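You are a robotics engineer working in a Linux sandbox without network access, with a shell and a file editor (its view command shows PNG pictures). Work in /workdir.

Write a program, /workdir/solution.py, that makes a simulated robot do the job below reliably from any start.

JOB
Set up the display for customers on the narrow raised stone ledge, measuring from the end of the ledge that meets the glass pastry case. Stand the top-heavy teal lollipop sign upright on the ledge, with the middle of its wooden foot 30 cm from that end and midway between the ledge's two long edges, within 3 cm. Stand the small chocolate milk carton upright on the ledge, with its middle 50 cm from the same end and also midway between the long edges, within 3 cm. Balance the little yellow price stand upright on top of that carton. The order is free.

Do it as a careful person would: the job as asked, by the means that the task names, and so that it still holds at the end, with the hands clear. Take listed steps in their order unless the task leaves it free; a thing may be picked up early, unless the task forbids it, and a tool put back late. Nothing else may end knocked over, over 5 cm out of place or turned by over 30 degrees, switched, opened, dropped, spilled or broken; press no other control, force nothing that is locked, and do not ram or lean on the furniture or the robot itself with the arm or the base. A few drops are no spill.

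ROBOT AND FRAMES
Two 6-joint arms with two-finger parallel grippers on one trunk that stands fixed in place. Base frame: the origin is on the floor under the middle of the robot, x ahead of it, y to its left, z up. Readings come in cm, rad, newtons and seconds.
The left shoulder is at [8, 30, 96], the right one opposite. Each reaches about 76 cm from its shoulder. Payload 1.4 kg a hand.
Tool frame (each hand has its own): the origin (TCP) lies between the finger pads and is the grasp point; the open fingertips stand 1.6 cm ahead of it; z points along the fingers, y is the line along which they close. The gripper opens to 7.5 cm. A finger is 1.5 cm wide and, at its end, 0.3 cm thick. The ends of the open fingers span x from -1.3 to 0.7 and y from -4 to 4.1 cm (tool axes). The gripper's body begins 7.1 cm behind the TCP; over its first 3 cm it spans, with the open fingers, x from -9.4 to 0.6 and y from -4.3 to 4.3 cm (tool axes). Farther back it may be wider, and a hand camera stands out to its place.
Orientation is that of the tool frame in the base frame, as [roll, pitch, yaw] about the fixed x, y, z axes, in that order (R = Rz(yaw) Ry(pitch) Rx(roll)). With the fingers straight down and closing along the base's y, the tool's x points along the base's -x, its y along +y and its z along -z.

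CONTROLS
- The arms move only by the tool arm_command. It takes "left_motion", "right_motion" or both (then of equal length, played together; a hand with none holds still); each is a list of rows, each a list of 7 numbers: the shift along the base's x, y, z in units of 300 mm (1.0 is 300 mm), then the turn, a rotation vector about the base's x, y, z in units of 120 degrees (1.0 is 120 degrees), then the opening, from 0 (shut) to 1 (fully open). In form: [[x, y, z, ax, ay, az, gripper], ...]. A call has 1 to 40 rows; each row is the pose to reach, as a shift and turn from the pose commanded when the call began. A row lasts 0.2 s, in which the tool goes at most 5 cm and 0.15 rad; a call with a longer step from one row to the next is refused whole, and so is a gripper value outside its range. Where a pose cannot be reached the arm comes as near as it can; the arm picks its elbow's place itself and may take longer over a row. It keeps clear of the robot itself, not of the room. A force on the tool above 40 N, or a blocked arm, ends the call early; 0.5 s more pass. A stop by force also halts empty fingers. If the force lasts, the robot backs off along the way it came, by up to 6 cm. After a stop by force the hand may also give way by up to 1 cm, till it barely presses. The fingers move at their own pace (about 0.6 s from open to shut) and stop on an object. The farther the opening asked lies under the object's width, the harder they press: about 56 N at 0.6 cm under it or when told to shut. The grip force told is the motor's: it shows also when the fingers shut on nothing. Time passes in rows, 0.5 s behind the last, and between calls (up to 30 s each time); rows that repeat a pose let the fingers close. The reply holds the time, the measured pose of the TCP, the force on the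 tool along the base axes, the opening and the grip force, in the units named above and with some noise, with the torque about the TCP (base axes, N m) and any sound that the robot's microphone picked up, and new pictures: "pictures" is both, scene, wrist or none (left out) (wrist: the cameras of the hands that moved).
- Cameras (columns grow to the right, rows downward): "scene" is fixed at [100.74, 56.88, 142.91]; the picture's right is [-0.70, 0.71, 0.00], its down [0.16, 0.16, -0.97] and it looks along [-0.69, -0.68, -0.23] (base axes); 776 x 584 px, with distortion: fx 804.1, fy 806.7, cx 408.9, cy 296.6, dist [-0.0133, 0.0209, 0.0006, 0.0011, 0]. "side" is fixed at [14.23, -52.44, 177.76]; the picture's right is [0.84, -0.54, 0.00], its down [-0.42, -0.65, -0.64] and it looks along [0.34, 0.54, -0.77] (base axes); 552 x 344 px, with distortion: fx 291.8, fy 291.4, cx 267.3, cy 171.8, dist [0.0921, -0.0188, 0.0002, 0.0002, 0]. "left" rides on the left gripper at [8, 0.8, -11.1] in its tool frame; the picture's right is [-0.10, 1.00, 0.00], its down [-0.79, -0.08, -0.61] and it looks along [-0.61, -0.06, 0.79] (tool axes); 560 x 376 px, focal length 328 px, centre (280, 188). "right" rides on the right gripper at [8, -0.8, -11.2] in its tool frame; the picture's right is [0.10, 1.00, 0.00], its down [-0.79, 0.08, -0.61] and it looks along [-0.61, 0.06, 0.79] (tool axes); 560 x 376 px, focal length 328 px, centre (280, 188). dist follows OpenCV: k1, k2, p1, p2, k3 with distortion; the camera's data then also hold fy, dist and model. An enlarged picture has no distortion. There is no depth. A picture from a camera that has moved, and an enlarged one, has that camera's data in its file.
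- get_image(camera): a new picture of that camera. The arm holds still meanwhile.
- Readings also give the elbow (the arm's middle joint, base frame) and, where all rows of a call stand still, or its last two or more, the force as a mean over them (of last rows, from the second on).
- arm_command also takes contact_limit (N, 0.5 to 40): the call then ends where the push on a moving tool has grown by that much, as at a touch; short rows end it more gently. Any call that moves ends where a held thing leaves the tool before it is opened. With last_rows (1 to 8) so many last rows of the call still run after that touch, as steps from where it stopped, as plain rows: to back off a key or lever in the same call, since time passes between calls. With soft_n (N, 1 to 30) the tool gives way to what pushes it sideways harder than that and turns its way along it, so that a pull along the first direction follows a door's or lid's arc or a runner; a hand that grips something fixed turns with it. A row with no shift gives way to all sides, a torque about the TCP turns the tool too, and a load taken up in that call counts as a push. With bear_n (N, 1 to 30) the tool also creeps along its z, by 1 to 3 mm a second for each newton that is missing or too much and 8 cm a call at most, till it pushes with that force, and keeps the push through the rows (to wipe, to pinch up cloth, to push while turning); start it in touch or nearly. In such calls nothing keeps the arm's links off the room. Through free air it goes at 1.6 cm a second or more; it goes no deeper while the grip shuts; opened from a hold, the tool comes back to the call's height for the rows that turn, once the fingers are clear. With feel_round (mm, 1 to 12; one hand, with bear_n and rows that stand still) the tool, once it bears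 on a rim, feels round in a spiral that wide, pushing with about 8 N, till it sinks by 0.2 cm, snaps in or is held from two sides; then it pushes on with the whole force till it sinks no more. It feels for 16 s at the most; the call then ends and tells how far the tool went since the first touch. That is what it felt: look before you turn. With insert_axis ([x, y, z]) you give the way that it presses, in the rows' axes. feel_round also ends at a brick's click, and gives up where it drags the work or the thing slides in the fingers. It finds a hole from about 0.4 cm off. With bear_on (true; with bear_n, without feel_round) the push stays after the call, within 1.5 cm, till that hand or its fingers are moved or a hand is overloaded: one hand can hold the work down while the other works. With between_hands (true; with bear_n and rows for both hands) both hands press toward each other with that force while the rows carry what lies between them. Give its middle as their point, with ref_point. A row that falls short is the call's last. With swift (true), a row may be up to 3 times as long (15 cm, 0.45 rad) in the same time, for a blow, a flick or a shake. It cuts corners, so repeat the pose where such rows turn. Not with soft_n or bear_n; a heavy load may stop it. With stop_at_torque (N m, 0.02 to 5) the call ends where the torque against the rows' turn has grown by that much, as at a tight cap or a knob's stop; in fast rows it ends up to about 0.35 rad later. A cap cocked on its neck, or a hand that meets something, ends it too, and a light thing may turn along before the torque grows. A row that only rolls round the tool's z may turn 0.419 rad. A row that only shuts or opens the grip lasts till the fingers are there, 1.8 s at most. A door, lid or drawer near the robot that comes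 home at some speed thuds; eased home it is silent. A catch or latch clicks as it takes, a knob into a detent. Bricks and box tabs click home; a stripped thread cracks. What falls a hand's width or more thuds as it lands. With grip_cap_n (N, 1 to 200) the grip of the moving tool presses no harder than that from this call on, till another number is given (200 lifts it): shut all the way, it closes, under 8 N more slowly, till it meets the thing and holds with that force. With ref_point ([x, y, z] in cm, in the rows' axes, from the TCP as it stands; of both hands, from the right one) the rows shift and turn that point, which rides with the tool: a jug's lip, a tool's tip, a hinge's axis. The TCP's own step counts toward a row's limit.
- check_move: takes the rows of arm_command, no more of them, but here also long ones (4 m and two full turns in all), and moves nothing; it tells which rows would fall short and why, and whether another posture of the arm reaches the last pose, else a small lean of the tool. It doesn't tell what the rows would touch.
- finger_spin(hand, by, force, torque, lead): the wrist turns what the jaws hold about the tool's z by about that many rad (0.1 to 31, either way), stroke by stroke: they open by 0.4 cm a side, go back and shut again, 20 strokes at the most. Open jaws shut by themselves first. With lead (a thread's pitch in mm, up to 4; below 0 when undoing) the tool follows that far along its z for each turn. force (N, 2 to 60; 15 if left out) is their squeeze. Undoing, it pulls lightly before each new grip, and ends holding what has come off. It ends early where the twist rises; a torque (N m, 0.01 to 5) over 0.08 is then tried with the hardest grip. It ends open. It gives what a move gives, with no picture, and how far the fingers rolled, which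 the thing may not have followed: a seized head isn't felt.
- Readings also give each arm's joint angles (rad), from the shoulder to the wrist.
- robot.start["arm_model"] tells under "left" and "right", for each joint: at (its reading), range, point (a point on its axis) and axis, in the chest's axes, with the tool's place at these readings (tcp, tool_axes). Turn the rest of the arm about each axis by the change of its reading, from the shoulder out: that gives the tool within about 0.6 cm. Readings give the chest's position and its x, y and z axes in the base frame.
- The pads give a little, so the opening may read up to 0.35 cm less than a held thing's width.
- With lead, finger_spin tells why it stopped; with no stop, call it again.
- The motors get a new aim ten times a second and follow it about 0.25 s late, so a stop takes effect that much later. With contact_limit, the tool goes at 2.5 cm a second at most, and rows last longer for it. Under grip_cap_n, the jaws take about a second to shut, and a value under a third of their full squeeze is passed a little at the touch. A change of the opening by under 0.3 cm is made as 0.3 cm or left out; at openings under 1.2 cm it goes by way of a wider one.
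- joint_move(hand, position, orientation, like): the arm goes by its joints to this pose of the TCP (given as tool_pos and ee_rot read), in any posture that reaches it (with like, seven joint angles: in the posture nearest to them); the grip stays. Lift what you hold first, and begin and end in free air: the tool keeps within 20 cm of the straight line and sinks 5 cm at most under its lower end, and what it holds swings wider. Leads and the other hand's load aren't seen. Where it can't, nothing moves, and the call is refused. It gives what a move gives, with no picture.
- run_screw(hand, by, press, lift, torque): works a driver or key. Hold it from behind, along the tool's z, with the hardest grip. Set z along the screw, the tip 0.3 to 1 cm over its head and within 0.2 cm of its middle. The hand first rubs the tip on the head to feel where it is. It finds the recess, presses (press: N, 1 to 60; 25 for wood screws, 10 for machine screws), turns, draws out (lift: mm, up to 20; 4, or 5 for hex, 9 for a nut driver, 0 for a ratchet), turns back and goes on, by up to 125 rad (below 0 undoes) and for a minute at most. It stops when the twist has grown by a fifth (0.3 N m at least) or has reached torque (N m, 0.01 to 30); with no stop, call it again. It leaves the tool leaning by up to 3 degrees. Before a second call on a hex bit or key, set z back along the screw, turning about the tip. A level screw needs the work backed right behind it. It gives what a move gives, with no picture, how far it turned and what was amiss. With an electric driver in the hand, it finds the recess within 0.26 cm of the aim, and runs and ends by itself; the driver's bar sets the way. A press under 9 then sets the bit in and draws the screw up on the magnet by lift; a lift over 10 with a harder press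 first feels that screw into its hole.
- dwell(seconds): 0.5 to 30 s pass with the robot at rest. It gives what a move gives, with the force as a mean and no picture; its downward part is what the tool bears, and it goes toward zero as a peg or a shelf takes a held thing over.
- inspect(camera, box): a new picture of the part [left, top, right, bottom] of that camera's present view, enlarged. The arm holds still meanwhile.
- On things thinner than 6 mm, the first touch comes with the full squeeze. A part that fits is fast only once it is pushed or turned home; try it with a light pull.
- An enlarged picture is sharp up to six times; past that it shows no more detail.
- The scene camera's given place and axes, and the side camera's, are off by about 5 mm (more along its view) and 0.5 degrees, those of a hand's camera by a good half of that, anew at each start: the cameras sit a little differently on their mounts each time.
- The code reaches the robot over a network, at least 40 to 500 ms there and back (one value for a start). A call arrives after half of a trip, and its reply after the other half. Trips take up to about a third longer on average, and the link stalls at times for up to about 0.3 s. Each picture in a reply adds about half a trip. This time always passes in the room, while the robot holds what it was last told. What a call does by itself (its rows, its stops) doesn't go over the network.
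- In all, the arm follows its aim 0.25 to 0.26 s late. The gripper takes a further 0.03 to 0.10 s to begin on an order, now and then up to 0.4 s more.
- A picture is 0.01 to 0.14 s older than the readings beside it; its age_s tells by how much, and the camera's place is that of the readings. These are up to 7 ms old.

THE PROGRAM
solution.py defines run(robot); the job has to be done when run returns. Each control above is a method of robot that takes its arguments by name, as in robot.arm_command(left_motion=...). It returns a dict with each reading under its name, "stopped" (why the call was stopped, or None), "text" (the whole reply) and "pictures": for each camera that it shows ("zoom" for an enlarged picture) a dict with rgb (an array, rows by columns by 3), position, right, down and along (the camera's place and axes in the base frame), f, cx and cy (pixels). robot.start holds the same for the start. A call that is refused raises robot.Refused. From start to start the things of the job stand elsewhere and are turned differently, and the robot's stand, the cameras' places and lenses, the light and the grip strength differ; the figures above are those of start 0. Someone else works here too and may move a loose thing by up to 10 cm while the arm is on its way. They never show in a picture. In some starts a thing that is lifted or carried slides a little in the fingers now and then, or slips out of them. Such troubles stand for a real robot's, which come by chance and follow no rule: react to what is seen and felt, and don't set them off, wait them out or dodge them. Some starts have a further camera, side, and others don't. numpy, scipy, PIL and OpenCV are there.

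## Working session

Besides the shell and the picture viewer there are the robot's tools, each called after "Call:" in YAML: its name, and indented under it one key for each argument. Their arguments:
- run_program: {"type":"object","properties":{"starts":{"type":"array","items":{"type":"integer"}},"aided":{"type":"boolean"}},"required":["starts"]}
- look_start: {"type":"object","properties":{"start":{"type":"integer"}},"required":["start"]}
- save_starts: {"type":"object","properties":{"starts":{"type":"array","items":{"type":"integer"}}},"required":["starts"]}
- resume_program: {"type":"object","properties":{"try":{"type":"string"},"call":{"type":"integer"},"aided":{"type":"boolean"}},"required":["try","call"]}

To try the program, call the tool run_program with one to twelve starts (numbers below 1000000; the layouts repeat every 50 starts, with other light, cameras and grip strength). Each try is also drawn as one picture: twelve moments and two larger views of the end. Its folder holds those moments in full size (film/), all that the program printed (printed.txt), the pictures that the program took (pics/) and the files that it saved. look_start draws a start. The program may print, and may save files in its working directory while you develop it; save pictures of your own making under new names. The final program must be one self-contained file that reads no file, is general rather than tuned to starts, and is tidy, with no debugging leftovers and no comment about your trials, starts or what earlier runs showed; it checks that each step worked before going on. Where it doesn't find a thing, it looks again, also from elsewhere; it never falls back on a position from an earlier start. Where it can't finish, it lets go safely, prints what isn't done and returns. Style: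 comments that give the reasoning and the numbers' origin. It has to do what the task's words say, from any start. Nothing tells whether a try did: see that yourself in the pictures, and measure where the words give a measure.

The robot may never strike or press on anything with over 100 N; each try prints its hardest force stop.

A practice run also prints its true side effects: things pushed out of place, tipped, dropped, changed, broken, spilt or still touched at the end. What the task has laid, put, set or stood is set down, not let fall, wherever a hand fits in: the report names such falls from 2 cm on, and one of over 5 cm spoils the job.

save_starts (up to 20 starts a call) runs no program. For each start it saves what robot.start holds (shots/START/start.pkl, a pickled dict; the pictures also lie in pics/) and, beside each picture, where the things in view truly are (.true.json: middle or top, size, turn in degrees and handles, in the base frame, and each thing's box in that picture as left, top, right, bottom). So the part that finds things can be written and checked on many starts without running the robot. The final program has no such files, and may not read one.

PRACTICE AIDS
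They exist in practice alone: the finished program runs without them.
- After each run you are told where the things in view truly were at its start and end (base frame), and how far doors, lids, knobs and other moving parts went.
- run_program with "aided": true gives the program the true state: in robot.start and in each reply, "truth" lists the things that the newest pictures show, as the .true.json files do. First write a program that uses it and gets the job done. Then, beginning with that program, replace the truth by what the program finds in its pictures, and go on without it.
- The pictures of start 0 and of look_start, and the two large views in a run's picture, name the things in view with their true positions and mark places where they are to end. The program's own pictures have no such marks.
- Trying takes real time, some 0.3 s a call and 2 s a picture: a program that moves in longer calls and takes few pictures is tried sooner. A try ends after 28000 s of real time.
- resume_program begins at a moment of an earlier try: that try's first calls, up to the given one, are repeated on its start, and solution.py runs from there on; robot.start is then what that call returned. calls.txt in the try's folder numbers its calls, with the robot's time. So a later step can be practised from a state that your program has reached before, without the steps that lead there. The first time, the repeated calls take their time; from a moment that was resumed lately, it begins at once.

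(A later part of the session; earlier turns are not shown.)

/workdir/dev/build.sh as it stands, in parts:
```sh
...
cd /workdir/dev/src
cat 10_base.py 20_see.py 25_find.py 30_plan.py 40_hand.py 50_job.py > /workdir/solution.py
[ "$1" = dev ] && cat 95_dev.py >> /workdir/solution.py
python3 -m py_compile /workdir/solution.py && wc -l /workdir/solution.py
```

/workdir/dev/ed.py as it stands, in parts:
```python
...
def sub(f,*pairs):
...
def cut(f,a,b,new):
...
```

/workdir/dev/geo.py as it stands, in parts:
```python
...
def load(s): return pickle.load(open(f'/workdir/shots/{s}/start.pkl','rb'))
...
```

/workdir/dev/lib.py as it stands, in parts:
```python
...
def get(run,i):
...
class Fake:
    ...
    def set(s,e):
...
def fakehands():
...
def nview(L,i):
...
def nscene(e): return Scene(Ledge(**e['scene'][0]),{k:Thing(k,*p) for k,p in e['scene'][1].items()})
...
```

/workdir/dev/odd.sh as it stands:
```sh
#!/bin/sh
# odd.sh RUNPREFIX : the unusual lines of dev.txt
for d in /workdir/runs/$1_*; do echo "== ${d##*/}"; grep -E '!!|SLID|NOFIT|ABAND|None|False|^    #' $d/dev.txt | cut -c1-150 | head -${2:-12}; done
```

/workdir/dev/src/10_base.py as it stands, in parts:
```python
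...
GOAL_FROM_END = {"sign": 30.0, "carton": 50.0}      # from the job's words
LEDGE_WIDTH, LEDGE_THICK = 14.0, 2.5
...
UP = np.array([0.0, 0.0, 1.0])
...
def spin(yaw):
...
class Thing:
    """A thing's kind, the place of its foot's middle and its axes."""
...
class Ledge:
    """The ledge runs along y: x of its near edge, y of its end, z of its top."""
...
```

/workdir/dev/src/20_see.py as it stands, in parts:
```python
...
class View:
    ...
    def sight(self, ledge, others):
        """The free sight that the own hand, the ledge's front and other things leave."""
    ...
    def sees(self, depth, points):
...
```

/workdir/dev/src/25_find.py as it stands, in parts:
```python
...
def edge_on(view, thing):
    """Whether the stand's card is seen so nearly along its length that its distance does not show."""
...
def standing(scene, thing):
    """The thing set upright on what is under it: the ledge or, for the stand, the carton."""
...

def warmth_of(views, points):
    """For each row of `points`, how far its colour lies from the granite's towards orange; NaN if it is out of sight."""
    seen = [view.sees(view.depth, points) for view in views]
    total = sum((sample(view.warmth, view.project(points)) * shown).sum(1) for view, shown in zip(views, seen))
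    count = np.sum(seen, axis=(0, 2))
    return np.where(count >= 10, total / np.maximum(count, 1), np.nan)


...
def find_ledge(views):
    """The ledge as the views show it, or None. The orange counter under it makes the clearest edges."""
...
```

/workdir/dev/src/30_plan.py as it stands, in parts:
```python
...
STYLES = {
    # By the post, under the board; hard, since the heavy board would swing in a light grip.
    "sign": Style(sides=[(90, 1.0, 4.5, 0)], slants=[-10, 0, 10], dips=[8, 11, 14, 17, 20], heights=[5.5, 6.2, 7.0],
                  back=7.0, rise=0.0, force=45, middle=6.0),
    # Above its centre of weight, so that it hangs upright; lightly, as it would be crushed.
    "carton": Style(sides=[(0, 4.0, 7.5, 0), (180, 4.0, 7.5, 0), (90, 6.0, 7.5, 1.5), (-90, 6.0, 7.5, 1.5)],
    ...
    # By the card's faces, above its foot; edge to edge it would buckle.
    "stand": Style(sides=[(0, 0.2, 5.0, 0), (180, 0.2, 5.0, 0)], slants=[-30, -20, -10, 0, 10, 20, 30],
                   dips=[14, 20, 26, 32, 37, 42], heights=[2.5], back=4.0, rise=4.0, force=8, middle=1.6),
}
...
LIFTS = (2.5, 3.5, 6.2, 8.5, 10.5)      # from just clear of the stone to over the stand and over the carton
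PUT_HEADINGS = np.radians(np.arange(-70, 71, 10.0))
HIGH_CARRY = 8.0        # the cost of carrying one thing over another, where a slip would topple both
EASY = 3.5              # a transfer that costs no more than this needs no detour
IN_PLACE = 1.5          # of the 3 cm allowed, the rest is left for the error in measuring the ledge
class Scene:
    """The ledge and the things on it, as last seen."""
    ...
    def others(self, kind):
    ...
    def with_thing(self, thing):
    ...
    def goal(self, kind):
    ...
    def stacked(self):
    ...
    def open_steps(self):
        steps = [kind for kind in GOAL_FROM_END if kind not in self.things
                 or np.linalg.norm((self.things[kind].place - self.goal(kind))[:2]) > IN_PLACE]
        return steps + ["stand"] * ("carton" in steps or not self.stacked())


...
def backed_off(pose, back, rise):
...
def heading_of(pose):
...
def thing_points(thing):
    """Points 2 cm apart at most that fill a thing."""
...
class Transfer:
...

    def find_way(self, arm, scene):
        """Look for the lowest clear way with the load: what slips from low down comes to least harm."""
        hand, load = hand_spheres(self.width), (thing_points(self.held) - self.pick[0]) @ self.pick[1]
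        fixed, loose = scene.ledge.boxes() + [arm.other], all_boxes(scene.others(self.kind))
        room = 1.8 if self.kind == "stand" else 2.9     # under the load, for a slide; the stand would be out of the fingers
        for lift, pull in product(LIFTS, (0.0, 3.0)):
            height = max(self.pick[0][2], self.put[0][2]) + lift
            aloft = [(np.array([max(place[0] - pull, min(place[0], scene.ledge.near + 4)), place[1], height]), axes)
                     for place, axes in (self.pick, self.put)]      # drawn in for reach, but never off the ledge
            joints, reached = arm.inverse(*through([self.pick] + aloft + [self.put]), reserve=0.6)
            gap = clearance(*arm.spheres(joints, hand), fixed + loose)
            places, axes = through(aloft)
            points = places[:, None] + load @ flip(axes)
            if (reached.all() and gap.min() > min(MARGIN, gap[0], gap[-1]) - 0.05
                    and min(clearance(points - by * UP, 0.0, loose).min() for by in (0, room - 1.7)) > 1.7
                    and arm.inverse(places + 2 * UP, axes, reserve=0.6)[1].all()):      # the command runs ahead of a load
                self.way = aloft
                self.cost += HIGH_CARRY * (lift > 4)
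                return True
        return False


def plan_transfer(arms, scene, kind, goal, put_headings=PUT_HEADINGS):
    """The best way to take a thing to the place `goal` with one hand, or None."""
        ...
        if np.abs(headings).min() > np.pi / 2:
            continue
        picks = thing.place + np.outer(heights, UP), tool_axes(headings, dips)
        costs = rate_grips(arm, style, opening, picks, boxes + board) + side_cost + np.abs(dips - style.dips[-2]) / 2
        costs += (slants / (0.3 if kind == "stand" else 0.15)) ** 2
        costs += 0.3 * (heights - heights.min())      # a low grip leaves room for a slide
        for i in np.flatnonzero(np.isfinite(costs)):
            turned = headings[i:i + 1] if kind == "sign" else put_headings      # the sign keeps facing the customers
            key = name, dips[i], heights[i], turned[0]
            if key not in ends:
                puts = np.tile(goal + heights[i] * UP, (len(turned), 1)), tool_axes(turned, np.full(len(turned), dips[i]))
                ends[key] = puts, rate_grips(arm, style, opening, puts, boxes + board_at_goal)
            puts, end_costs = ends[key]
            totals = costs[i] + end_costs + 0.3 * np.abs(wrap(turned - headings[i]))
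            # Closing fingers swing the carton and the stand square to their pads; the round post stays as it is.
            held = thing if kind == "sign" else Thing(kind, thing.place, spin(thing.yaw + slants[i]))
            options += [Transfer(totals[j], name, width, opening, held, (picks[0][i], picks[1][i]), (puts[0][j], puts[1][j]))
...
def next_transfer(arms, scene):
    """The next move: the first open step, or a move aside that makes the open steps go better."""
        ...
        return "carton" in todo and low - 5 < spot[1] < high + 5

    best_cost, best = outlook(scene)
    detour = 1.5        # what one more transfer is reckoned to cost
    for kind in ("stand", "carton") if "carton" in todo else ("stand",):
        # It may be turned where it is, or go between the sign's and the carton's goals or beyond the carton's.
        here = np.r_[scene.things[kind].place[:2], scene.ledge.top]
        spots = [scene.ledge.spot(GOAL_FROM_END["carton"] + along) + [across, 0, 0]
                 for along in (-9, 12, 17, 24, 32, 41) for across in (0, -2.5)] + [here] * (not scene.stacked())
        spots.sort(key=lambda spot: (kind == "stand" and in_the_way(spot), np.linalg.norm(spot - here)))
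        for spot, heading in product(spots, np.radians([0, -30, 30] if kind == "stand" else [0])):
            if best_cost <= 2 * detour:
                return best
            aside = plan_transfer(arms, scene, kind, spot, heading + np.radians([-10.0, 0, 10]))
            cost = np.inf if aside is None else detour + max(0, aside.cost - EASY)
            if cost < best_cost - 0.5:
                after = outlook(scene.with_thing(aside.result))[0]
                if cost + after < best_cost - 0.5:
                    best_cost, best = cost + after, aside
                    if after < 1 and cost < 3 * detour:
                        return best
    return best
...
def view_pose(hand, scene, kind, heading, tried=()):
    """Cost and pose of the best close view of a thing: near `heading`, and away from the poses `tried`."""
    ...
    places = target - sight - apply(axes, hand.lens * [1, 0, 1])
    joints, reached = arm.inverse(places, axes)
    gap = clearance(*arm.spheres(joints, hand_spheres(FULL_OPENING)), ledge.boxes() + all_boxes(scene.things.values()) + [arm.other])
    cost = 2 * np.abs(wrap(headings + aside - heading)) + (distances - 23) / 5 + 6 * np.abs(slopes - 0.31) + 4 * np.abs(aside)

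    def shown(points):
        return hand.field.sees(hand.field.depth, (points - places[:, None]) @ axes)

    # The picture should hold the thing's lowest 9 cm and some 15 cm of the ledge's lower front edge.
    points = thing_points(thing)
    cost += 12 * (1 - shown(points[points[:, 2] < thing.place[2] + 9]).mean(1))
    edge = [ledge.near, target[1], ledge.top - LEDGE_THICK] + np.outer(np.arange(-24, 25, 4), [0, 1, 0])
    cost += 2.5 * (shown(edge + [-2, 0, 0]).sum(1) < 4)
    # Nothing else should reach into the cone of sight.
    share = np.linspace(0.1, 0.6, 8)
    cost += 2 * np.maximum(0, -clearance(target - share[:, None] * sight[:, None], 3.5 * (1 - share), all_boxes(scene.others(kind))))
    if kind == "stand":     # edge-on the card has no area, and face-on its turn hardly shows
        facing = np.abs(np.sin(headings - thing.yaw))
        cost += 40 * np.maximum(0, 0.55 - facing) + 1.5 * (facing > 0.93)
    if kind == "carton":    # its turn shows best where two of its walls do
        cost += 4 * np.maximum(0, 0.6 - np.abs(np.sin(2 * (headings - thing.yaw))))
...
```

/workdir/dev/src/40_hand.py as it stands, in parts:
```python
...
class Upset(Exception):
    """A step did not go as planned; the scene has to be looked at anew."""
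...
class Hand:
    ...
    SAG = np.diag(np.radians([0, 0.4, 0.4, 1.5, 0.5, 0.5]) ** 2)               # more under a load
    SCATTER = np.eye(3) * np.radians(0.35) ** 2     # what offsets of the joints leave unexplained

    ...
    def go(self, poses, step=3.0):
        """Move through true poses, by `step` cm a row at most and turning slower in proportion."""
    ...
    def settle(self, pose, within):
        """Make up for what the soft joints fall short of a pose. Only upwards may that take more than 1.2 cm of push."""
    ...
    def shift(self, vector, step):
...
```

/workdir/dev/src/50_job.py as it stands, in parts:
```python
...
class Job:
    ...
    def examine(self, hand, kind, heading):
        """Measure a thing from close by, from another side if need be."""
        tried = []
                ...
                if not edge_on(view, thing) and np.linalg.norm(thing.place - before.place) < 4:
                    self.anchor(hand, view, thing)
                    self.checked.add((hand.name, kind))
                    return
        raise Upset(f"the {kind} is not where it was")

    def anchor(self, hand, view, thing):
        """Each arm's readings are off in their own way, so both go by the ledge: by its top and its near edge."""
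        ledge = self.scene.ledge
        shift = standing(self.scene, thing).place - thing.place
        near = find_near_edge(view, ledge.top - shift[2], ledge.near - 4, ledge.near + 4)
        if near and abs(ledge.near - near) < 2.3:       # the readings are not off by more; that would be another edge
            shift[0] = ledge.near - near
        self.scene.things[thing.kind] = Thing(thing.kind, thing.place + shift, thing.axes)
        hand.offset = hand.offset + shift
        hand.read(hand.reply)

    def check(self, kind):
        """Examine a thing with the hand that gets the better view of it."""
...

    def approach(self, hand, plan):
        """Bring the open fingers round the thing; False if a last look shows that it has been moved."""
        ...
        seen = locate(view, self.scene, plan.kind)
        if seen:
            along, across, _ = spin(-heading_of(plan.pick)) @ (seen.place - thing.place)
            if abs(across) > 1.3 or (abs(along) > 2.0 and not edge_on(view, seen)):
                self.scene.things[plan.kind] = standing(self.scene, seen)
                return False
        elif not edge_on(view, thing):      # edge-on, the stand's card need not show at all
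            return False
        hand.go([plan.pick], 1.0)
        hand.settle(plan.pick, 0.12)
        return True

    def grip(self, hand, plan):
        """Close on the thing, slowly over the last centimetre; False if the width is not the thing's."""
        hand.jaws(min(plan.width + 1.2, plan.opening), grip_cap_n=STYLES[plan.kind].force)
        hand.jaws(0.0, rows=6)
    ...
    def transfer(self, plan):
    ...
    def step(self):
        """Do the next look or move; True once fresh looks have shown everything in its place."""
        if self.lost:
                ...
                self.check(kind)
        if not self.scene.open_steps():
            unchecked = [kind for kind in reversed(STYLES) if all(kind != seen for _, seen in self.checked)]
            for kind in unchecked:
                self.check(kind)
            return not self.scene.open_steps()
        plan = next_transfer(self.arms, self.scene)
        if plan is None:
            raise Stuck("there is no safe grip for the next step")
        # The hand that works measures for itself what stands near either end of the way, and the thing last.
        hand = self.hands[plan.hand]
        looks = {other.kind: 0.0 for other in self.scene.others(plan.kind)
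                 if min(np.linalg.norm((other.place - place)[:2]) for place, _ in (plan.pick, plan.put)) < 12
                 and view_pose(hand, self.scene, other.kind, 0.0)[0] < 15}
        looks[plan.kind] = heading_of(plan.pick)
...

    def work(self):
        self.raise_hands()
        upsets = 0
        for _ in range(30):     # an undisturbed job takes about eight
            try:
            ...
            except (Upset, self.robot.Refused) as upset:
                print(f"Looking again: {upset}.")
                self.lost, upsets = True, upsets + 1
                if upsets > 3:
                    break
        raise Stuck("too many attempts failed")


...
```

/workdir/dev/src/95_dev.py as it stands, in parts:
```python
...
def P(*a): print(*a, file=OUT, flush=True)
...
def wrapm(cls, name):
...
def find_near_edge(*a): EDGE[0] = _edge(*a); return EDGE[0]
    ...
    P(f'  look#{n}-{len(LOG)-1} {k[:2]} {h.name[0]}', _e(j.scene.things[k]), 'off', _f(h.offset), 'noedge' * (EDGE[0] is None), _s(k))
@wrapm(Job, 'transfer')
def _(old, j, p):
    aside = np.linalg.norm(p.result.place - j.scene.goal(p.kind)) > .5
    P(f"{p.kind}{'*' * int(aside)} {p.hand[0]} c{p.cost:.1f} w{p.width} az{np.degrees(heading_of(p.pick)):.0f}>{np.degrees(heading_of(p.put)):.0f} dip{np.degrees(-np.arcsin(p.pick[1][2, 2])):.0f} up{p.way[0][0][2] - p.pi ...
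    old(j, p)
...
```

```bash
cd /workdir/dev; cat tplan.py; cat > t29.py <<'E'
from lib import *
F,H=fakehands(); arms={h:H[h].arm for h in ('right','left')}
led=Ledge(45.49,-58.87,104.5)
def sc(dy,cy=-124,sy=-170,dsx=0):
    return Scene(led,{'sign':Thing('sign',[52.6,-28.8,104.5],spin(np.radians(-90))),'carton':Thing('carton',[51.7,-9.9,104.5],spin(np.radians(cy))),'stand':Thing('stand',[51.9+dsx,-9.9-dy,104.5],spin(np.radians(sy)))})
for dy in (6,6.5,7.15,8,9,10,11,12,13):
    o=[]
    for cy in (-124,-90,-60,0):
        S=sc(dy,cy); p=plan_transfer(arms,S,'stand',S.goal('stand'))
        o.append(p and f'{p.hand[0]} c{p.cost:.1f} op{p.opening} az{np.degrees(heading_of(p.pick)):.0f}>{np.degrees(heading_of(p.put)):.0f} up{p.way[0][0][2]-p.pick[0][2]:.1f}')
    print(dy,o)
E
python3 t29.py
```

```text
from lib import *
d=load(0); arms={h:Arm(d['arm_model'][h],np.array(d['chest position'])) for h in('left','right')}
for a in arms.values(): j,ok=a.inverse(*a.park); print(j,ok,a.slack(j))
rng=np.random.default_rng(int(sys.argv[1]) if len(sys.argv)>1 else 0); nz=len(sys.argv)>1
for s in range(20):
    T=truth(s); l=T["customers' ledge"]['top']; L=Ledge(l[0]-7,l[1]-95,104.5)
    S=Scene(L,{k:Thing(k,np.r_[T[n]['centre'][:2]+nz*rng.normal(size=2)*[1,3*(k!='sign')],104.5],spin(np.radians(T[n]['yaw'])+nz*rng.normal()*(0.05 if k=='sign' else 2))) for k,n in NAMES.items()})
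    if any(crowds(t,S.others(t.kind),0.5) for t in S.things.values()): continue
    out=f'{s:2d} '; t0=time.time()
    for it in range(7):
        if not S.open_steps(): break
        p=next_transfer(arms,S)
        if p is None: out+='NONE'; break
        aside=np.linalg.norm(p.result.place-S.goal(p.kind))>.5
        out+=f'| {p.kind[:2]}{"*%d,%d"%(round(p.result.place[0]-L.near-7),round(p.result.place[1]-L.end)) if aside else ""} {p.hand[0]} c{p.cost:.1f} '+(f'w{p.width:.0f} az{np.degrees(heading_of(p.pick)):.0f}>{np.degrees(heading_of(p.put)):.0f} ' if p.kind!='sign' else f'h{p.pick[0][2]-104.5:.1f} ')+f'd{np.degrees(-np.arcsin(p.pick[1][2,2])):.0f} up{p.way[0][0][2]-p.pick[0][2]:.0f} '
        S=S.with_thing(p.result)
    print(out,round(time.time()-t0,1),flush=True)
6 [None, None, None, 'r c6.0 op5.0 az20>0 up11.0']
6.5 [None, None, None, 'r c2.3 op5.0 az20>0 up11.0']
7.15 [None, 'r c3.1 op5.0 az10>10 up11.0', 'r c11.2 op5.0 az20>20 up11.0', 'r c0.6 op5.0 az10>0 up11.0']
8 ['r c2.1 op5.0 az10>50 up11.0', 'r c0.8 op5.0 az10>10 up11.0', 'r c2.1 op5.0 az10>10 up11.0', 'r c0.6 op5.0 az10>0 up11.0']
9 ['r c0.7 op5.0 az10>50 up11.0', 'r c0.8 op5.0 az10>10 up11.0', 'r c0.8 op5.0 az10>10 up11.0', 'r c0.6 op5.0 az10>0 up11.0']
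10 ['r c0.7 op5.0 az10>50 up11.0', 'r c0.8 op5.0 az10>10 up11.0', 'r c0.8 op5.0 az10>10 up11.0', 'r c0.6 op5.0 az10>0 up11.0']
11 ['r c2.0 op5.0 az20>50 up11.0', 'r c2.1 op5.0 az20>20 up11.0', 'r c2.1 op5.0 az20>20 up11.0', 'r c1.9 op5.0 az20>0 up11.0']
12 [None, None, None, None]
13 [None, None, None, None]
```

```bash
cd /workdir/dev; mkdir -p old/c5 && cp src/* old/c5/; cat > t30.py <<'E'
import glob,re,numpy as np,sys
np.set_printoptions(suppress=True,precision=2,linewidth=200)
R={};E=[]
for f in sorted(glob.glob('/workdir/runs/%s_*/dev.txt'%sys.argv[1])):
    r={}
    for l in open(f):
        m=re.match(r'survey \d+ \((\S+),(\S+)\)',l)
        if m: e=np.array([float(m[1]),float(m[2])]); E.append(e)
        m=re.match(r'  look#\S+ (\w+) (\w) \((\S+),(\S+),\S+\)',l)
        if m: r.setdefault((m[2],m[1]),[]).append(np.array([float(m[3]),float(m[4])])-e)
    for k,v in r.items(): R.setdefault(k,[]).append(np.median(v,0))
print('ledge',np.mean(E,0),np.std(E,0),np.abs(E).max(0))
for k,v in sorted(R.items()): print(k,len(v),np.mean(v,0),np.std(v,0),np.abs(v).max(0))
E
python3 t30.py '01[456]'; grep -n "IN_PLACE\|checked" src/*.py | head -30
```

```text
ledge [ 0.41 -0.11] [0.47 0.38] [1.3 0.7]
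('l', 'ca') 30 [0.12 0.32] [0.4  0.58] [2.15 1.3 ]
('l', 'si') 11 [ 0.12 -0.07] [0.13 0.48] [0.4 1.1]
('l', 'st') 29 [-0.04  0.48] [0.32 0.9 ] [0.65 1.85]
('r', 'ca') 22 [-0.04 -0.16] [0.11 0.34] [0.3  0.85]
('r', 'si') 30 [ 0.1  -0.17] [0.07 0.33] [0.25 0.9 ]
('r', 'st') 21 [-0.1  -0.17] [0.2  0.67] [0.6 1.7]
src/30_plan.py:37:IN_PLACE = 1.5          # of the 3 cm allowed, the rest is left for the error in measuring the ledge
src/30_plan.py:62:                 or np.linalg.norm((self.things[kind].place - self.goal(kind))[:2]) > IN_PLACE]
src/50_job.py:19:        self.checked = set()    # (hand, kind) of the close looks since a thing was last touched
src/50_job.py:63:                    self.scene, self.lost, self.checked = scene, False, set()
src/50_job.py:88:                    self.checked.add((hand.name, kind))
src/50_job.py:193:        self.checked = set()
src/50_job.py:223:            unchecked = [kind for kind in reversed(STYLES) if all(kind != seen for _, seen in self.checked)]
src/50_job.py:224:            for kind in unchecked:
src/50_job.py:236:        if all((plan.hand, kind) in self.checked for kind in looks):
src/50_job.py:240:                if (plan.hand, kind) not in self.checked or kind == plan.kind:
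```

```bash
cd /workdir/dev; cat > e7.py <<'E'
from ed import *
sub('30_plan.py',
('sides=[(0, 0.2, 5.0, 0), (180, 0.2, 5.0, 0)], slants=[-30, -20, -10, 0, 10, 20, 30],\n                   dips=',
 'sides=[(side, 0.2, opening, cost) for side in (0, 180) for opening, cost in ((5.0, 0), (3.0, 2.0))],\n                   slants=[-30, -20, -10, 0, 10, 20, 30],\n                   dips='),
('IN_PLACE = 1.5          # of the 3 cm allowed, the rest is left for the error in measuring the ledge',
 'IN_PLACE = 1.5          # of the 3 cm allowed, the rest is left for the error in measuring\nNEAR_ENOUGH = 2.2       # once the stand is up, only a larger miss is worth the risk of taking it down'),
("""        steps = [kind for kind in GOAL_FROM_END if kind not in self.things
                 or np.linalg.norm((self.things[kind].place - self.goal(kind))[:2]) > IN_PLACE]""",
"""        within = NEAR_ENOUGH if self.stacked() else IN_PLACE
        steps = [kind for kind in GOAL_FROM_END
                 if kind not in self.things or np.linalg.norm((self.things[kind].place - self.goal(kind))[:2]) > within]"""),
('key = name, dips[i], heights[i], turned[0]','key = name, opening, dips[i], heights[i], turned[0]'),
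('(-9, 12, 17, 24, 32, 41)','(-10, 12, 17, 24, 32, 41)'),
("""    def find_way(self, arm, scene):""",
"""    def shift_pick(self, shift):
        self.held = Thing(self.kind, self.held.place + shift, self.held.axes)
        self.pick, self.way[0] = ((place + shift, axes) for place, axes in (self.pick, self.way[0]))

    def find_way(self, arm, scene):"""),
("""    # The picture should hold the thing's lowest 9 cm and some 15 cm of the ledge's lower front edge.
    points = thing_points(thing)
    cost += 12 * (1 - shown(points[points[:, 2] < thing.place[2] + 9]).mean(1))
    edge = [ledge.near, target[1], ledge.top - LEDGE_THICK] + np.outer(np.arange(-24, 25, 4), [0, 1, 0])
    cost += 2.5 * (shown(edge + [-2, 0, 0]).sum(1) < 4)
""",
"""    # The picture should hold the thing's lowest 9 cm, with room under its foot, and some 15 cm of the ledge's front.
    points = thing_points(thing)
    cost += 12 * (1 - shown(points[points[:, 2] < thing.place[2] + 9]).mean(1))
    cost += 3 * (1 - shown(points[points[:, 2] < thing.place[2] + 0.1] - 2 * UP).mean(1))
    edge = [ledge.near, target[1], ledge.top - LEDGE_THICK] + np.outer(np.arange(-24, 25, 4), [0, 1, 0])
    cost += 2.5 * ((shown(edge + [-2, 0, 0]) & faces_counter(target - sight[:, None], edge)).sum(1) < 4)
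"""))
sub('25_find.py',
("""def warmth_of(views, points):
    \"\"\"For each row of `points`, how far its colour lies from the granite's towards orange; NaN if it is out of sight.\"\"\"
    seen = [view.sees(view.depth, points) for view in views]
""",
"""def faces_counter(eye, points):
    \"\"\"Whether the sight to points meets the counter's front within 65 degrees of square; else it may pass its end.\"\"\"
    rays = points - eye
    return np.abs(rays[..., 1]) < 2.1 * rays[..., 0]


def warmth_of(views, points):
    \"\"\"For each row of `points`, how far its colour lies from the granite's towards orange; NaN if it is out of sight.\"\"\"
    seen = [view.sees(view.depth, points) & faces_counter(view.place, points) for view in views]
"""))
sub('50_job.py',
("        self.checked = set()    # (hand, kind) of the close looks since a thing was last touched",
 "        self.seen_by = {}       # the hand that last measured each thing from close by"),
("self.scene, self.lost, self.checked = scene, False, set()","self.scene, self.lost, self.seen_by = scene, False, {}"),
("""                    self.anchor(hand, view, thing)
                    self.checked.add((hand.name, kind))
                    return
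""","""                    return self.anchor(hand, view, thing, before)
                self.seen_by.pop(kind, None)
"""),
("""    def anchor(self, hand, view, thing):
        \"\"\"Each arm's readings are off in their own way, so both go by the ledge: by its top and its near edge.\"\"\"
""","""    def anchor(self, hand, view, thing, before):
        \"\"\"Each arm's readings are off in their own way, so both go by the ledge's top and its near edge.

        Along the ledge the left hand goes by the right one, which has seen its end.
        \"\"\"
"""),
("""        if near and abs(ledge.near - near) < 2.3:       # the readings are not off by more; that would be another edge
            shift[0] = ledge.near - near
        self.scene.things[thing.kind] = Thing(thing.kind, thing.place + shift, thing.axes)
""","""        if near and abs(ledge.near - near) < Hand.WORST_ERROR:
            shift[0] = ledge.near - near
        apart = before.place[1] - thing.place[1]
        if hand.name == "left" and self.seen_by.get(thing.kind) == "right" and abs(apart) < Hand.WORST_ERROR:
            shift[1] = apart
        self.seen_by[thing.kind] = hand.name
        self.scene.things[thing.kind] = Thing(thing.kind, thing.place + shift, thing.axes)
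"""),
("""        if seen:
            along, across, _ = spin(-heading_of(plan.pick)) @ (seen.place - thing.place)
            if abs(across) > 1.3 or (abs(along) > 2.0 and not edge_on(view, seen)):
                self.scene.things[plan.kind] = standing(self.scene, seen)
                return False
        elif not edge_on(view, thing):      # edge-on, the stand's card need not show at all
            return False
        hand.go([plan.pick], 1.0)
""","""        if seen:
            axes = spin(heading_of(plan.pick))
            along, across, _ = (seen.place - thing.place) @ axes
            if np.hypot(across, 0.0 if edge_on(view, seen) else along) > 1.8:
                self.scene.things[plan.kind] = standing(self.scene, seen)
                return False
            # From here the stand's card hardly shows its distance, but across it is as exact as the others.
            plan.shift_pick(axes @ [along * (plan.kind != "stand"), across, 0])
            self.scene.things[plan.kind] = Thing(plan.kind, plan.held.place, thing.axes)
            hand.settle(backed_off(plan.pick, style.back, style.rise), 0.4)
        elif not edge_on(view, thing):      # edge-on, the stand's card need not show at all
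            return False
        hand.go([plan.pick], 1.0)
"""),
("        self.checked = set()\n        if not self.approach","        self.seen_by.pop(kind, None)\n        if not self.approach"))
cut('50_job.py',"        if not self.scene.open_steps():\n            unchecked","    def work(self):",
'''        if not self.scene.open_steps():
            for kind in reversed(STYLES):
                self.check(kind)
            return not self.scene.open_steps()
        plan = next_transfer(self.arms, self.scene)
        if plan is None:
            raise Upset("there is no safe grip for the next step")
        plan = self.review(plan)
        if plan:
            self.transfer(plan)
        return False

''')
sub('50_job.py',
("""    def approach(self, hand, plan):""",
'''    def review(self, plan):
        """The plan made anew from the working hand's own looks; None if it no longer serves."""
        hand, kind = self.hands[plan.hand], plan.kind
        final = np.allclose(plan.result.place, self.scene.goal(kind))
        for other in self.scene.others(kind):
            near = min(np.linalg.norm((other.place - place)[:2]) for place, _ in (plan.pick, plan.put)) < 12
            if near and view_pose(hand, self.scene, other.kind, 0.0)[0] < 15:       # dearer views show too little
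                self.examine(hand, other.kind, 0.0)
        self.examine(hand, kind, heading_of(plan.pick))
        goal = self.scene.goal(kind) if final else plan.result.place
        new = plan_transfer({hand.name: hand.arm}, self.scene, kind, goal, heading_of(plan.put) + LEEWAY)
        if new and new.cost < plan.cost + EASY and not (final and kind in self.scene.with_thing(new.result).open_steps()):
            return new
        return None

    def approach(self, hand, plan):'''),
("""        \"\"\"Do the next look or move; True once""","""        \"\"\"Do the next move; True once"""),
("for _ in range(30):     # an undisturbed job takes about eight","for _ in range(20):     # an undisturbed job takes five"),
("""                print(f"Looking again: {upset}.")
                self.lost, upsets = True, upsets + 1
                if upsets > 3:
                    break
        raise Stuck""","""                self.lost, upsets = True, upsets + 1
                if upsets > 4:
                    raise
                print(f"Looking again: {upset}.")
        raise Stuck"""))
sub('30_plan.py',("PUT_HEADINGS = np.radians(np.arange(-70, 71, 10.0))\n","PUT_HEADINGS = np.radians(np.arange(-70, 71, 10.0))\nLEEWAY = np.radians([-10.0, 0, 10])     # round a heading that has been decided on\n"),
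("heading + np.radians([-10.0, 0, 10]))","heading + LEEWAY)"))
sub('40_hand.py',("    SCATTER = np.eye(3)","    WORST_ERROR = 2.3       # cm; a look that differs by more has seen another edge, or a thing that was moved\n    SCATTER = np.eye(3)"))
sub('95_dev.py',("@wrapm(Job, 'transfer')","""@wrapm(Job, 'review')
def _(old, j, p):
    r = old(j, p)
    if r is None: P(f'  !!REVIEW None {p.kind} {p.hand[0]} c{p.cost:.1f}')
    return r
@wrapm(Job, 'transfer')"""),("w{p.width} az","w{p.width} op{p.opening} az"))
E
python3 e7.py && ./build.sh dev && python3 t29.py; cat t19.py
```

```text
1498 /workdir/solution.py
6 [None, 'r c7.3 op3.0 az10>10 up11.0', None, 'r c3.2 op3.0 az20>20 up11.0']
6.5 ['r c7.9 op3.0 az20>20 up11.0', 'r c4.1 op3.0 az10>10 up11.0', 'r c7.9 op3.0 az20>20 up11.0', 'r c2.3 op5.0 az20>0 up11.0']
7.15 ['r c3.7 op3.0 az10>10 up11.0', 'r c2.8 op3.0 az10>10 up11.0', 'r c3.8 op3.0 az10>10 up11.0', 'r c0.6 op5.0 az10>0 up11.0']
8 ['r c2.1 op5.0 az10>50 up11.0', 'r c0.8 op5.0 az10>10 up11.0', 'r c2.1 op5.0 az10>10 up11.0', 'r c0.6 op5.0 az10>0 up11.0']
9 ['r c0.7 op5.0 az10>50 up11.0', 'r c0.8 op5.0 az10>10 up11.0', 'r c0.8 op5.0 az10>10 up11.0', 'r c0.6 op5.0 az10>0 up11.0']
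10 ['r c0.7 op5.0 az10>50 up11.0', 'r c0.8 op5.0 az10>10 up11.0', 'r c0.8 op5.0 az10>10 up11.0', 'r c0.6 op5.0 az10>0 up11.0']
11 ['r c2.0 op5.0 az20>50 up11.0', 'r c2.1 op5.0 az20>20 up11.0', 'r c2.1 op5.0 az20>20 up11.0', 'r c1.9 op5.0 az20>0 up11.0']
12 [None, None, None, None]
13 [None, None, None, None]
from lib import *
# near-edge on logged pictures
ims=[];lab=[]
for run,i in eval(sys.argv[1]):
    L=LL(run); e=L[i]; v=nview(L,i); S=nscene(e); G=S.ledge
    n=find_near_edge([v],G.top,G.near-4,G.near+4); print(run,i,n and round(n-G.near,1))
    im=v.rgb.copy(); c=cmap(v)
    for x,col in ((G.near,(0,255,0)),):
        for p in v.project(np.c_[np.full(90,x),v.place[1]+np.arange(-45,45),np.full(90,G.top-2.5)]):
            for I in (im,c): cv2.circle(I,tuple(np.clip(p,-1e4,1e4).astype(int)),1,col,-1)
    ims+= [upr(im),upr(c)]; lab+=[f'{run[-3:]} {i}','']
mont(ims,'m1.png',4,470,316,lab)
```

```bash
cd /workdir/dev; cat > t31.py <<'E'
from lib import *
import lib
new=faces_counter; rows=[]
for f in sorted(glob.glob('/workdir/runs/016_*/log.pkl')):
    L=pickle.load(open(f,'rb')); run=f.split('/')[-2]
    V=[nview(L,i) for i,e in enumerate(L[:4])]; o=[]
    for fc in (lambda e,p: True,new):
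        lib.faces_counter=fc; G=lib.find_ledge(V); o.append(G and (round(G.near,1),round(G.end,1)))
    print(run,o)
    for i,e in enumerate(L[:45]):
        if not e['tag'].endswith('look'): continue
        v=nview(L,i); G=nscene(e).ledge; r=[]
        for fc in (lambda e,p: True,new):
            lib.faces_counter=fc; n=lib.find_near_edge(v,G.top,G.near-4,G.near+4); r.append(np.nan if n is None else n-G.near)
        rows.append(r)
        if not abs(r[0]-r[1])<0.3 and not np.isnan(r).all(): print('   ',i,e['tag'],np.round(r,1),'cam x',round(v.place[0]-G.near,1))
rows=np.array(rows); print(len(rows),np.isnan(rows).sum(0),np.nanstd(rows,0))
E
python3 t31.py
```

```text
016_start114 [(np.float64(44.4), np.float64(-64.2)), (np.float64(44.4), np.float64(-64.2))]
016_start116 [(np.float64(49.2), np.float64(-59.2)), (np.float64(49.2), np.float64(-59.2))]
    19 stand look [0.4 nan] cam x -9.4
016_start150 [(np.float64(44.4), np.float64(-59.0)), (np.float64(44.4), np.float64(-59.0))]
    12 stand look [-0.6  nan] cam x -6.3
    19 stand look [0.2 nan] cam x -8.9
    21 carton look [-0.5  nan] cam x -6.5
    32 stand look [-0.2  nan] cam x -11.9
016_start151 [(np.float64(49.5), np.float64(-48.3)), (np.float64(49.5), np.float64(-48.3))]
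    8 sign look [ 0. nan] cam x -7.9
    25 stand look [0.1 nan] cam x -9.8
016_start152 [(np.float64(44.1), np.float64(-58.8)), (np.float64(44.1), np.float64(-58.8))]
    19 carton look [0.4 nan] cam x -7.8
016_start153 [(np.float64(38.9), np.float64(-53.9)), (np.float64(38.9), np.float64(-53.9))]
    5 stand look [-0.5  nan] cam x -9.5
    38 stand look [-0.1  nan] cam x -9.2
016_start154 [(np.float64(45.5), np.float64(-58.9)), (np.float64(45.5), np.float64(-58.9))]
    12 stand look [-0.1  nan] cam x -4.2
    25 carton look [-2.3  nan] cam x -5.0
    27 stand look [-0.8  nan] cam x -12.8
    29 carton look [-1.2  nan] cam x -3.4
016_start155 [(np.float64(45.1), np.float64(-53.6)), (np.float64(45.1), np.float64(-53.6))]
    12 stand look [-0. nan] cam x -6.8
    17 stand look [-0.9  nan] cam x -3.5
    25 stand look [-3.4  nan] cam x -6.6
    39 stand look [-0.2  nan] cam x -13.4
016_start156 [(np.float64(44.6), np.float64(-58.9)), (np.float64(44.6), np.float64(-58.9))]
    5 stand look [-0.1  nan] cam x -9.1
    12 stand look [0.1 nan] cam x -9.2
    19 stand look [-0. nan] cam x -9.8
    25 carton look [0.2 nan] cam x -9.6
    33 stand look [0.1 nan] cam x -9.9
016_start157 [(np.float64(45.5), np.float64(-49.0)), (np.float64(45.5), np.float64(-49.0))]
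    13 sign look [0.1 nan] cam x -10.4
    23 carton look [-0.7  nan] cam x -10.8
    28 sign look [0.8 nan] cam x -10.1
016_start158 [(np.float64(49.2), np.float64(-59.1)), (np.float64(49.2), np.float64(-59.1))]
    33 stand look [0.1 nan] cam x -9.9
016_start159 [(np.float64(44.5), np.float64(-49.0)), (np.float64(44.5), np.float64(-49.0))]
    34 stand look [-0. nan] cam x -10.1
184 [ 7 35] [0.56 0.47]
```

Call:
run_program:
  starts: [116,154,160,161,162,163,164,165,166,167,168,169]
  aided: true

```text
start 116: the program ran to its end; ended at 273 s after 174 calls; force stops 0; side effects: none; picture: runs/017_start116/film.png
truly, at the start (base frame, cm): lollipop sign middle [55.5, -9.8, 116.9], turned -90.0 degrees; customers' ledge top [56.2, 36.2, 104.5], turned -90.0 degrees; chocolate milk carton middle [57.3, 20.5, 108.7], turned 131.0 degrees; price stand middle [54.1, 0.8, 106.1], turned 153.0 degrees; tumbler middle [70.0, 21.0, 94.6], turned -90.0 degrees; steel milk jug middle [70.5, 9.5, 95.5], turned 0.0 degrees; espresso cup middle [75.5, 31.0, 92.8], turned 10.0 degrees
truly, at the end (base frame, cm): lollipop sign middle [57.0, -28.5, 117.0], turned -90.0 degrees; customers' ledge top [56.2, 36.2, 104.5], turned -90.0 degrees; chocolate milk carton middle [56.4, -8.2, 108.7], turned 140.0 degrees; price stand middle [56.1, -8.8, 114.6], turned 160.0 degrees
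The sign, the carton and the price stand are in place.

start 154: the program ran to its end; ended at 258 s after 170 calls; force stops 0; side effects: none; picture: runs/017_start154/film.png
truly, at the start (base frame, cm): lollipop sign middle [50.8, -17.0, 116.9], turned -90.0 degrees; customers' ledge top [51.2, 36.2, 104.5], turned -90.0 degrees; chocolate milk carton middle [52.6, 24.8, 108.7], turned -126.0 degrees; price stand middle [51.0, 3.9, 106.1], turned -158.0 degrees; tumbler middle [65.0, 21.0, 94.6], turned -90.0 degrees; espresso cup middle [70.5, 31.0, 92.8], turned 10.0 degrees; steel milk jug middle [65.5, 9.5, 95.5], turned 0.0 degrees
truly, at the end (base frame, cm): lollipop sign middle [51.8, -28.5, 117.0], turned -90.0 degrees; customers' ledge top [51.2, 36.2, 104.5], turned -90.0 degrees; chocolate milk carton middle [51.5, -8.1, 108.7], turned -129.0 degrees; price stand middle [52.2, -8.3, 114.6], turned -130.0 degrees
The sign, the carton and the price stand are in place.

start 160: the program ran to its end; ended at 260 s after 187 calls; force stops 0; side effects: none; picture: runs/017_start160/film.png
truly, at the start (base frame, cm): lollipop sign middle [55.0, -14.8, 116.9], turned -90.0 degrees; customers' ledge top [56.2, 36.2, 104.5], turned -90.0 degrees; chocolate milk carton middle [55.5, 23.6, 108.7], turned -147.0 degrees; price stand middle [57.5, 5.5, 106.1], turned 170.0 degrees; tumbler middle [70.0, 21.0, 94.6], turned -90.0 degrees; steel milk jug middle [70.5, 9.5, 95.5], turned 0.0 degrees; espresso cup middle [75.5, 31.0, 92.8], turned 10.0 degrees
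truly, at the end (base frame, cm): lollipop sign middle [56.8, -29.1, 116.9], turned -89.0 degrees; customers' ledge top [56.2, 36.2, 104.5], turned -90.0 degrees; chocolate milk carton middle [56.5, -7.9, 108.7], turned -180.0 degrees; price stand middle [56.7, -8.4, 114.6], turned -180.0 degrees
The sign, the carton and the price stand are in place.

start 161: the program ran to its end; ended at 271 s after 196 calls; force stops 0; side effects: none; picture: runs/017_start161/film.png
truly, at the start (base frame, cm): lollipop sign middle [52.2, -4.1, 116.9], turned -90.0 degrees; customers' ledge top [51.2, 41.2, 104.5], turned -90.0 degrees; chocolate milk carton middle [51.5, 25.0, 108.7], turned -120.0 degrees; price stand middle [50.4, 13.7, 106.1], turned 42.0 degrees; tumbler middle [65.0, 26.0, 94.6], turned -90.0 degrees; sandwich press plug middle [57.3, 48.0, 97.5], turned 90.0 degrees; steel milk jug middle [65.5, 14.5, 95.5], turned 0.0 degrees; sandwich press cord middle [62.2, 53.9, 91.0]
truly, at the end (base frame, cm): lollipop sign middle [51.4, -24.1, 117.0], turned -91.0 degrees; customers' ledge top [51.2, 41.2, 104.5], turned -90.0 degrees; chocolate milk carton middle [50.7, -4.1, 108.7], turned -119.0 degrees; price stand middle [50.7, -4.0, 114.6], turned 60.0 degrees; sandwich press plug middle [57.3, 48.0, 97.5], turned 90.0 degrees
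The sign, the carton and the price stand are in place.

start 162: the program ran to its end; ended at 272 s after 189 calls; force stops 0; side effects: none; picture: runs/017_start162/film.png
truly, at the start (base frame, cm): lollipop sign middle [55.3, -4.6, 116.9], turned -90.0 degrees; customers' ledge top [56.2, 41.2, 104.5], turned -90.0 degrees; chocolate milk carton middle [56.2, 32.7, 108.7], turned -152.0 degrees; price stand middle [55.9, 16.6, 106.1], turned -107.0 degrees; sandwich press plug middle [62.3, 48.0, 97.5], turned 90.0 degrees; tumbler middle [70.0, 26.0, 94.6], turned -90.0 degrees; steel milk jug middle [70.5, 14.5, 95.5], turned 0.0 degrees; sandwich press cord middle [67.2, 53.9, 91.0]; espresso cup middle [75.5, 36.0, 92.8], turned 10.0 degrees
truly, at the end (base frame, cm): lollipop sign middle [56.2, -23.7, 116.9], turned -90.0 degrees; customers' ledge top [56.2, 41.2, 104.5], turned -90.0 degrees; chocolate milk carton middle [56.6, -3.4, 108.7], turned 170.0 degrees; price stand middle [56.6, -4.5, 114.6], turned 180.0 degrees
The sign, the carton and the price stand are in place.

start 163: the program ran to its end; ended at 283 s after 188 calls; force stops 0; side effects: none; picture: runs/017_start163/film.png
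truly, at the start (base frame, cm): lollipop sign middle [58.2, -12.5, 116.9], turned -90.0 degrees; customers' ledge top [56.2, 41.2, 104.5], turned -90.0 degrees; chocolate milk carton middle [57.4, 24.1, 108.7], turned 162.0 degrees; price stand middle [57.2, 10.0, 106.1], turned 29.0 degrees; tumbler middle [70.0, 26.0, 94.6], turned -90.0 degrees; steel milk jug middle [70.5, 14.5, 95.5], turned 0.0 degrees; espresso cup middle [75.5, 36.0, 92.8], turned 10.0 degrees
truly, at the end (base frame, cm): lollipop sign middle [56.5, -23.8, 117.0], turned -90.0 degrees; customers' ledge top [56.2, 41.2, 104.5], turned -90.0 degrees; chocolate milk carton middle [56.1, -3.7, 108.7], turned 160.0 degrees; price stand middle [56.1, -2.9, 114.6], turned -10.0 degrees
The sign, the carton and the price stand are in place.

start 164: the program ran to its end; ended at 377 s after 180 calls; force stops 0; side effects: none; picture: runs/017_start164/film.png
truly, at the start (base frame, cm): lollipop sign middle [53.2, -14.2, 116.9], turned -90.0 degrees; customers' ledge top [51.2, 31.2, 104.5], turned -90.0 degrees; chocolate milk carton middle [51.9, 22.8, 108.7], turned 37.0 degrees; price stand middle [52.3, 1.2, 106.1], turned -59.0 degrees; tumbler middle [65.0, 16.0, 94.6], turned -90.0 degrees; espresso cup middle [70.5, 26.0, 92.8], turned 10.0 degrees; sugar pourer middle [63.5, -6.5, 96.7], turned -90.0 degrees
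truly, at the end (base frame, cm): lollipop sign middle [51.6, -34.5, 117.0], turned -90.0 degrees; customers' ledge top [51.2, 31.2, 104.5], turned -90.0 degrees; chocolate milk carton middle [51.7, -15.5, 108.7], turned -10.0 degrees; price stand middle [52.1, -14.9, 114.6], turned -10.0 degrees
The sign, the carton and the price stand are in place.

start 165: the program ran to its end; ended at 269 s after 194 calls; force stops 0; side effects: none; picture: runs/017_start165/film.png
truly, at the start (base frame, cm): lollipop sign middle [53.6, -15.2, 116.9], turned -90.0 degrees; customers' ledge top [51.2, 41.2, 104.5], turned -90.0 degrees; chocolate milk carton middle [50.4, 19.2, 108.7], turned 14.0 degrees; price stand middle [51.7, 11.8, 106.1], turned 55.0 degrees; tumbler middle [65.0, 26.0, 94.6], turned -90.0 degrees; steel milk jug middle [65.5, 14.5, 95.5], turned 0.0 degrees; espresso cup middle [70.5, 36.0, 92.8], turned 10.0 degrees
truly, at the end (base frame, cm): lollipop sign middle [50.8, -22.8, 117.0], turned -89.0 degrees; customers' ledge top [51.2, 41.2, 104.5], turned -90.0 degrees; chocolate milk carton middle [51.4, -3.0, 108.7], turned -10.0 degrees; price stand middle [51.6, -1.8, 114.6], turned -9.0 degrees
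The sign, the carton and the price stand are in place.

start 166: the program ran to its end; ended at 248 s after 176 calls; force stops 0; side effects: none; picture: runs/017_start166/film.png
truly, at the start (base frame, cm): lollipop sign middle [55.5, -9.8, 116.9], turned -90.0 degrees; customers' ledge top [56.2, 36.2, 104.5], turned -90.0 degrees; chocolate milk carton middle [57.3, 20.5, 108.7], turned 131.0 degrees; price stand middle [54.1, 0.8, 106.1], turned 153.0 degrees; tumbler middle [70.0, 21.0, 94.6], turned -90.0 degrees; steel milk jug middle [70.5, 9.5, 95.5], turned 0.0 degrees; espresso cup middle [75.5, 31.0, 92.8], turned 10.0 degrees
truly, at the end (base frame, cm): lollipop sign middle [56.3, -28.1, 117.0], turned -90.0 degrees; customers' ledge top [56.2, 36.2, 104.5], turned -90.0 degrees; chocolate milk carton middle [56.4, -8.0, 108.7], turned 138.0 degrees; price stand middle [56.8, -8.3, 114.6], turned 170.0 degrees
The sign, the carton and the price stand are in place.

start 167: the program ran to its end; ended at 334 s after 194 calls; force stops 0; side effects: none; picture: runs/017_start167/film.png
truly, at the start (base frame, cm): lollipop sign middle [54.6, -3.1, 116.9], turned -90.0 degrees; customers' ledge top [56.2, 46.2, 104.5], turned -90.0 degrees; chocolate milk carton middle [54.9, 22.8, 108.7], turned -8.0 degrees; price stand middle [57.0, 14.2, 106.1], turned -142.0 degrees; tumbler middle [70.0, 31.0, 94.6], turned -90.0 degrees; steel milk jug middle [70.5, 19.5, 95.5], turned 0.0 degrees; sandwich press plug middle [62.3, 53.0, 97.5], turned 90.0 degrees; sugar pourer middle [68.5, 8.5, 96.7], turned -90.0 degrees
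truly, at the end (base frame, cm): lollipop sign middle [56.4, -18.3, 117.0], turned -90.0 degrees; customers' ledge top [56.2, 46.2, 104.5], turned -90.0 degrees; chocolate milk carton middle [56.4, 1.3, 108.7], turned -20.0 degrees; price stand middle [56.6, 1.2, 114.6], turned -170.0 degrees
The sign, the carton and the price stand are in place.

start 168: the program ran to its end; ended at 270 s after 181 calls; force stops 0; side effects: none; picture: runs/017_start168/film.png
truly, at the start (base frame, cm): lollipop sign middle [53.2, -21.4, 116.9], turned -90.0 degrees; customers' ledge top [51.2, 36.2, 104.5], turned -90.0 degrees; chocolate milk carton middle [48.3, 18.5, 108.7], turned -99.0 degrees; price stand middle [50.4, -2.7, 106.1], turned 19.0 degrees; tumbler middle [65.0, 21.0, 94.6], turned -90.0 degrees; espresso cup middle [70.5, 31.0, 92.8], turned 10.0 degrees; steel milk jug middle [65.5, 9.5, 95.5], turned 0.0 degrees
truly, at the end (base frame, cm): lollipop sign middle [51.6, -28.1, 117.0], turned -90.0 degrees; customers' ledge top [51.2, 36.2, 104.5], turned -90.0 degrees; chocolate milk carton middle [51.5, -8.6, 108.7], turned -99.0 degrees; price stand middle [51.5, -8.0, 114.6], turned 10.0 degrees
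The sign, the carton and the price stand are in place.

start 169: the program ran to its end; ended at 325 s after 186 calls; force stops 0; side effects: none; picture: runs/017_start169/film.png
truly, at the start (base frame, cm): lollipop sign middle [55.0, -10.3, 116.9], turned -90.0 degrees; customers' ledge top [56.2, 41.2, 104.5], turned -90.0 degrees; chocolate milk carton middle [55.4, 21.7, 108.7], turned 165.0 degrees; price stand middle [58.0, 8.8, 106.1], turned -5.0 degrees; sandwich press plug middle [62.3, 48.0, 97.5], turned 90.0 degrees; tumbler middle [70.0, 26.0, 94.6], turned -90.0 degrees; steel milk jug middle [70.5, 14.5, 95.5], turned 0.0 degrees; sandwich press cord middle [67.2, 53.9, 91.0]; espresso cup middle [75.5, 36.0, 92.8], turned 10.0 degrees
truly, at the end (base frame, cm): lollipop sign middle [56.5, -23.3, 117.0], turned -90.0 degrees; customers' ledge top [56.2, 41.2, 104.5], turned -90.0 degrees; chocolate milk carton middle [55.7, -2.8, 108.7], turned 160.0 degrees; price stand middle [55.7, -2.2, 114.6], turned -10.0 degrees; sandwich press plug middle [62.3, 48.0, 97.5], turned 90.0 degrees
The sign, the carton and the price stand are in place.
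```

```bash
cd /workdir/dev; ./odd.sh 017; python3 t25.py '017*' | tail -15; grep -hE '^(sign|carton|stand)' ../runs/017_*/dev.txt | awk '{print $1,$2,$3,$5,$8}' | sort | uniq -c | sort -k2,2 -k4,4 | awk '{printf "%s; ", $0} END {print ""}' | tr -s ' '; grep -h clock ../runs/017_*/dev.txt | tr '\n' ' '
```

```text
== 017_start116
== 017_start154
== 017_start160
== 017_start161
== 017_start162
== 017_start163
== 017_start164
== 017_start165
    #7 sign look: sign (2.4,1.6,-0.5) (2.5,0.9,-0.4)0
    !! stand look right hand out of reach, approached as far as the arm can: row 8 (row 8: the arm can't take that pose from this posture; short by 0.
== 017_start166
    #37 stand look: stand (2.2,1.2,-0.2) (-1.0,-0.2,-0.2)1
    #38 stand look: stand (-2.2,-1.4,0.3) (-3.3,-1.6,0.1)5
== 017_start167
== 017_start168
== 017_start169
017_start116 r op5.0 along -0.1 across(own) 0.7 left -0.7 card left -0.1 / -1.3  rel yaw 20
017_start154 r op5.0 along 0.3 across(own) 0.7 left -0.7 card left -0.1 / -1.3  rel yaw -1
017_start160 r op5.0 along 0.2 across(own) 0.5 left -0.5 card left 0.1 / -1.1  rel yaw 0
017_start161 r op5.0 along 0.1 across(own) 0.0 left 0.0 card left -0.6 / 0.6  rel yaw -1
017_start162 r op5.0 along 0.0 across(own) 1.1 left -1.1 card left -0.5 / -1.7  rel yaw 10
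017_start163 r op5.0 along -0.1 across(own) 0.8 left 0.8 card left 0.2 / 1.4  rel yaw 10
017_start164 r op5.0 along 0.3 across(own) 0.7 left 0.7 card left 0.1 / 1.3  rel yaw 0
017_start165 r op5.0 along 0.0 across(own) 1.2 left 1.2 card left 0.6 / 1.8  rel yaw 1
017_start166 r op5.0 along 0.4 across(own) 0.2 left -0.2 card left 0.4 / -0.8  rel yaw 32
017_start167 r op5.0 along 0.2 across(own) 0.1 left -0.1 card left 0.5 / -0.7  rel yaw 30
017_start168 r op5.0 along 0.1 across(own) 0.6 left 0.6 card left -0.0 / 1.2  rel yaw -71
017_start169 r op5.0 along -0.1 across(own) 0.6 left 0.6 card left -0.0 / 1.2  rel yaw 10
 4 carton l c0.1 op7.5 up2.5; 1 carton l c0.3 op7.5 up2.5; 2 carton l c0.4 op7.5 up2.5; 1 carton l c1.4 op7.5 up2.5; 1 carton l c1.5 op7.5 up2.5; 2 carton l c1.6 op7.5 up2.5; 1 carton l c9.3 op7.5 up6.2; 12 sign r c0.1 op4.5 up2.5; 2 stand r c0.5 op5.0 up11.0; 3 stand r c0.6 op5.0 up11.0; 2 stand r c0.7 op5.0 up11.0; 2 stand r c0.8 op5.0 up11.0; 1 stand r c0.9 op5.0 up11.0; 2 stand r c1.2 op5.0 up11.0; 3 stand* r c0.9 op5.0 up2.5; 5 stand* r c1.2 op5.0 up2.5; 1 stand* l c1.3 op5.0 up2.5; 1 stand* r c2.4 op5.0 up2.5; 1 stand* l c3.2 op5.0 up2.5; 1 stand* r c4.1 op5.0 up2.5; 
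clock 273.3 cpu 35 clock 257.5 cpu 33 clock 260.1 cpu 34 clock 270.9 cpu 36 clock 271.6 cpu 38 clock 283.3 cpu 33 clock 376.3 cpu 73 clock 269.1 cpu 38 clock 248.1 cpu 35 clock 333.9 cpu 37 clock 269.7 cpu 33 clock 324.7 cpu 35 
```

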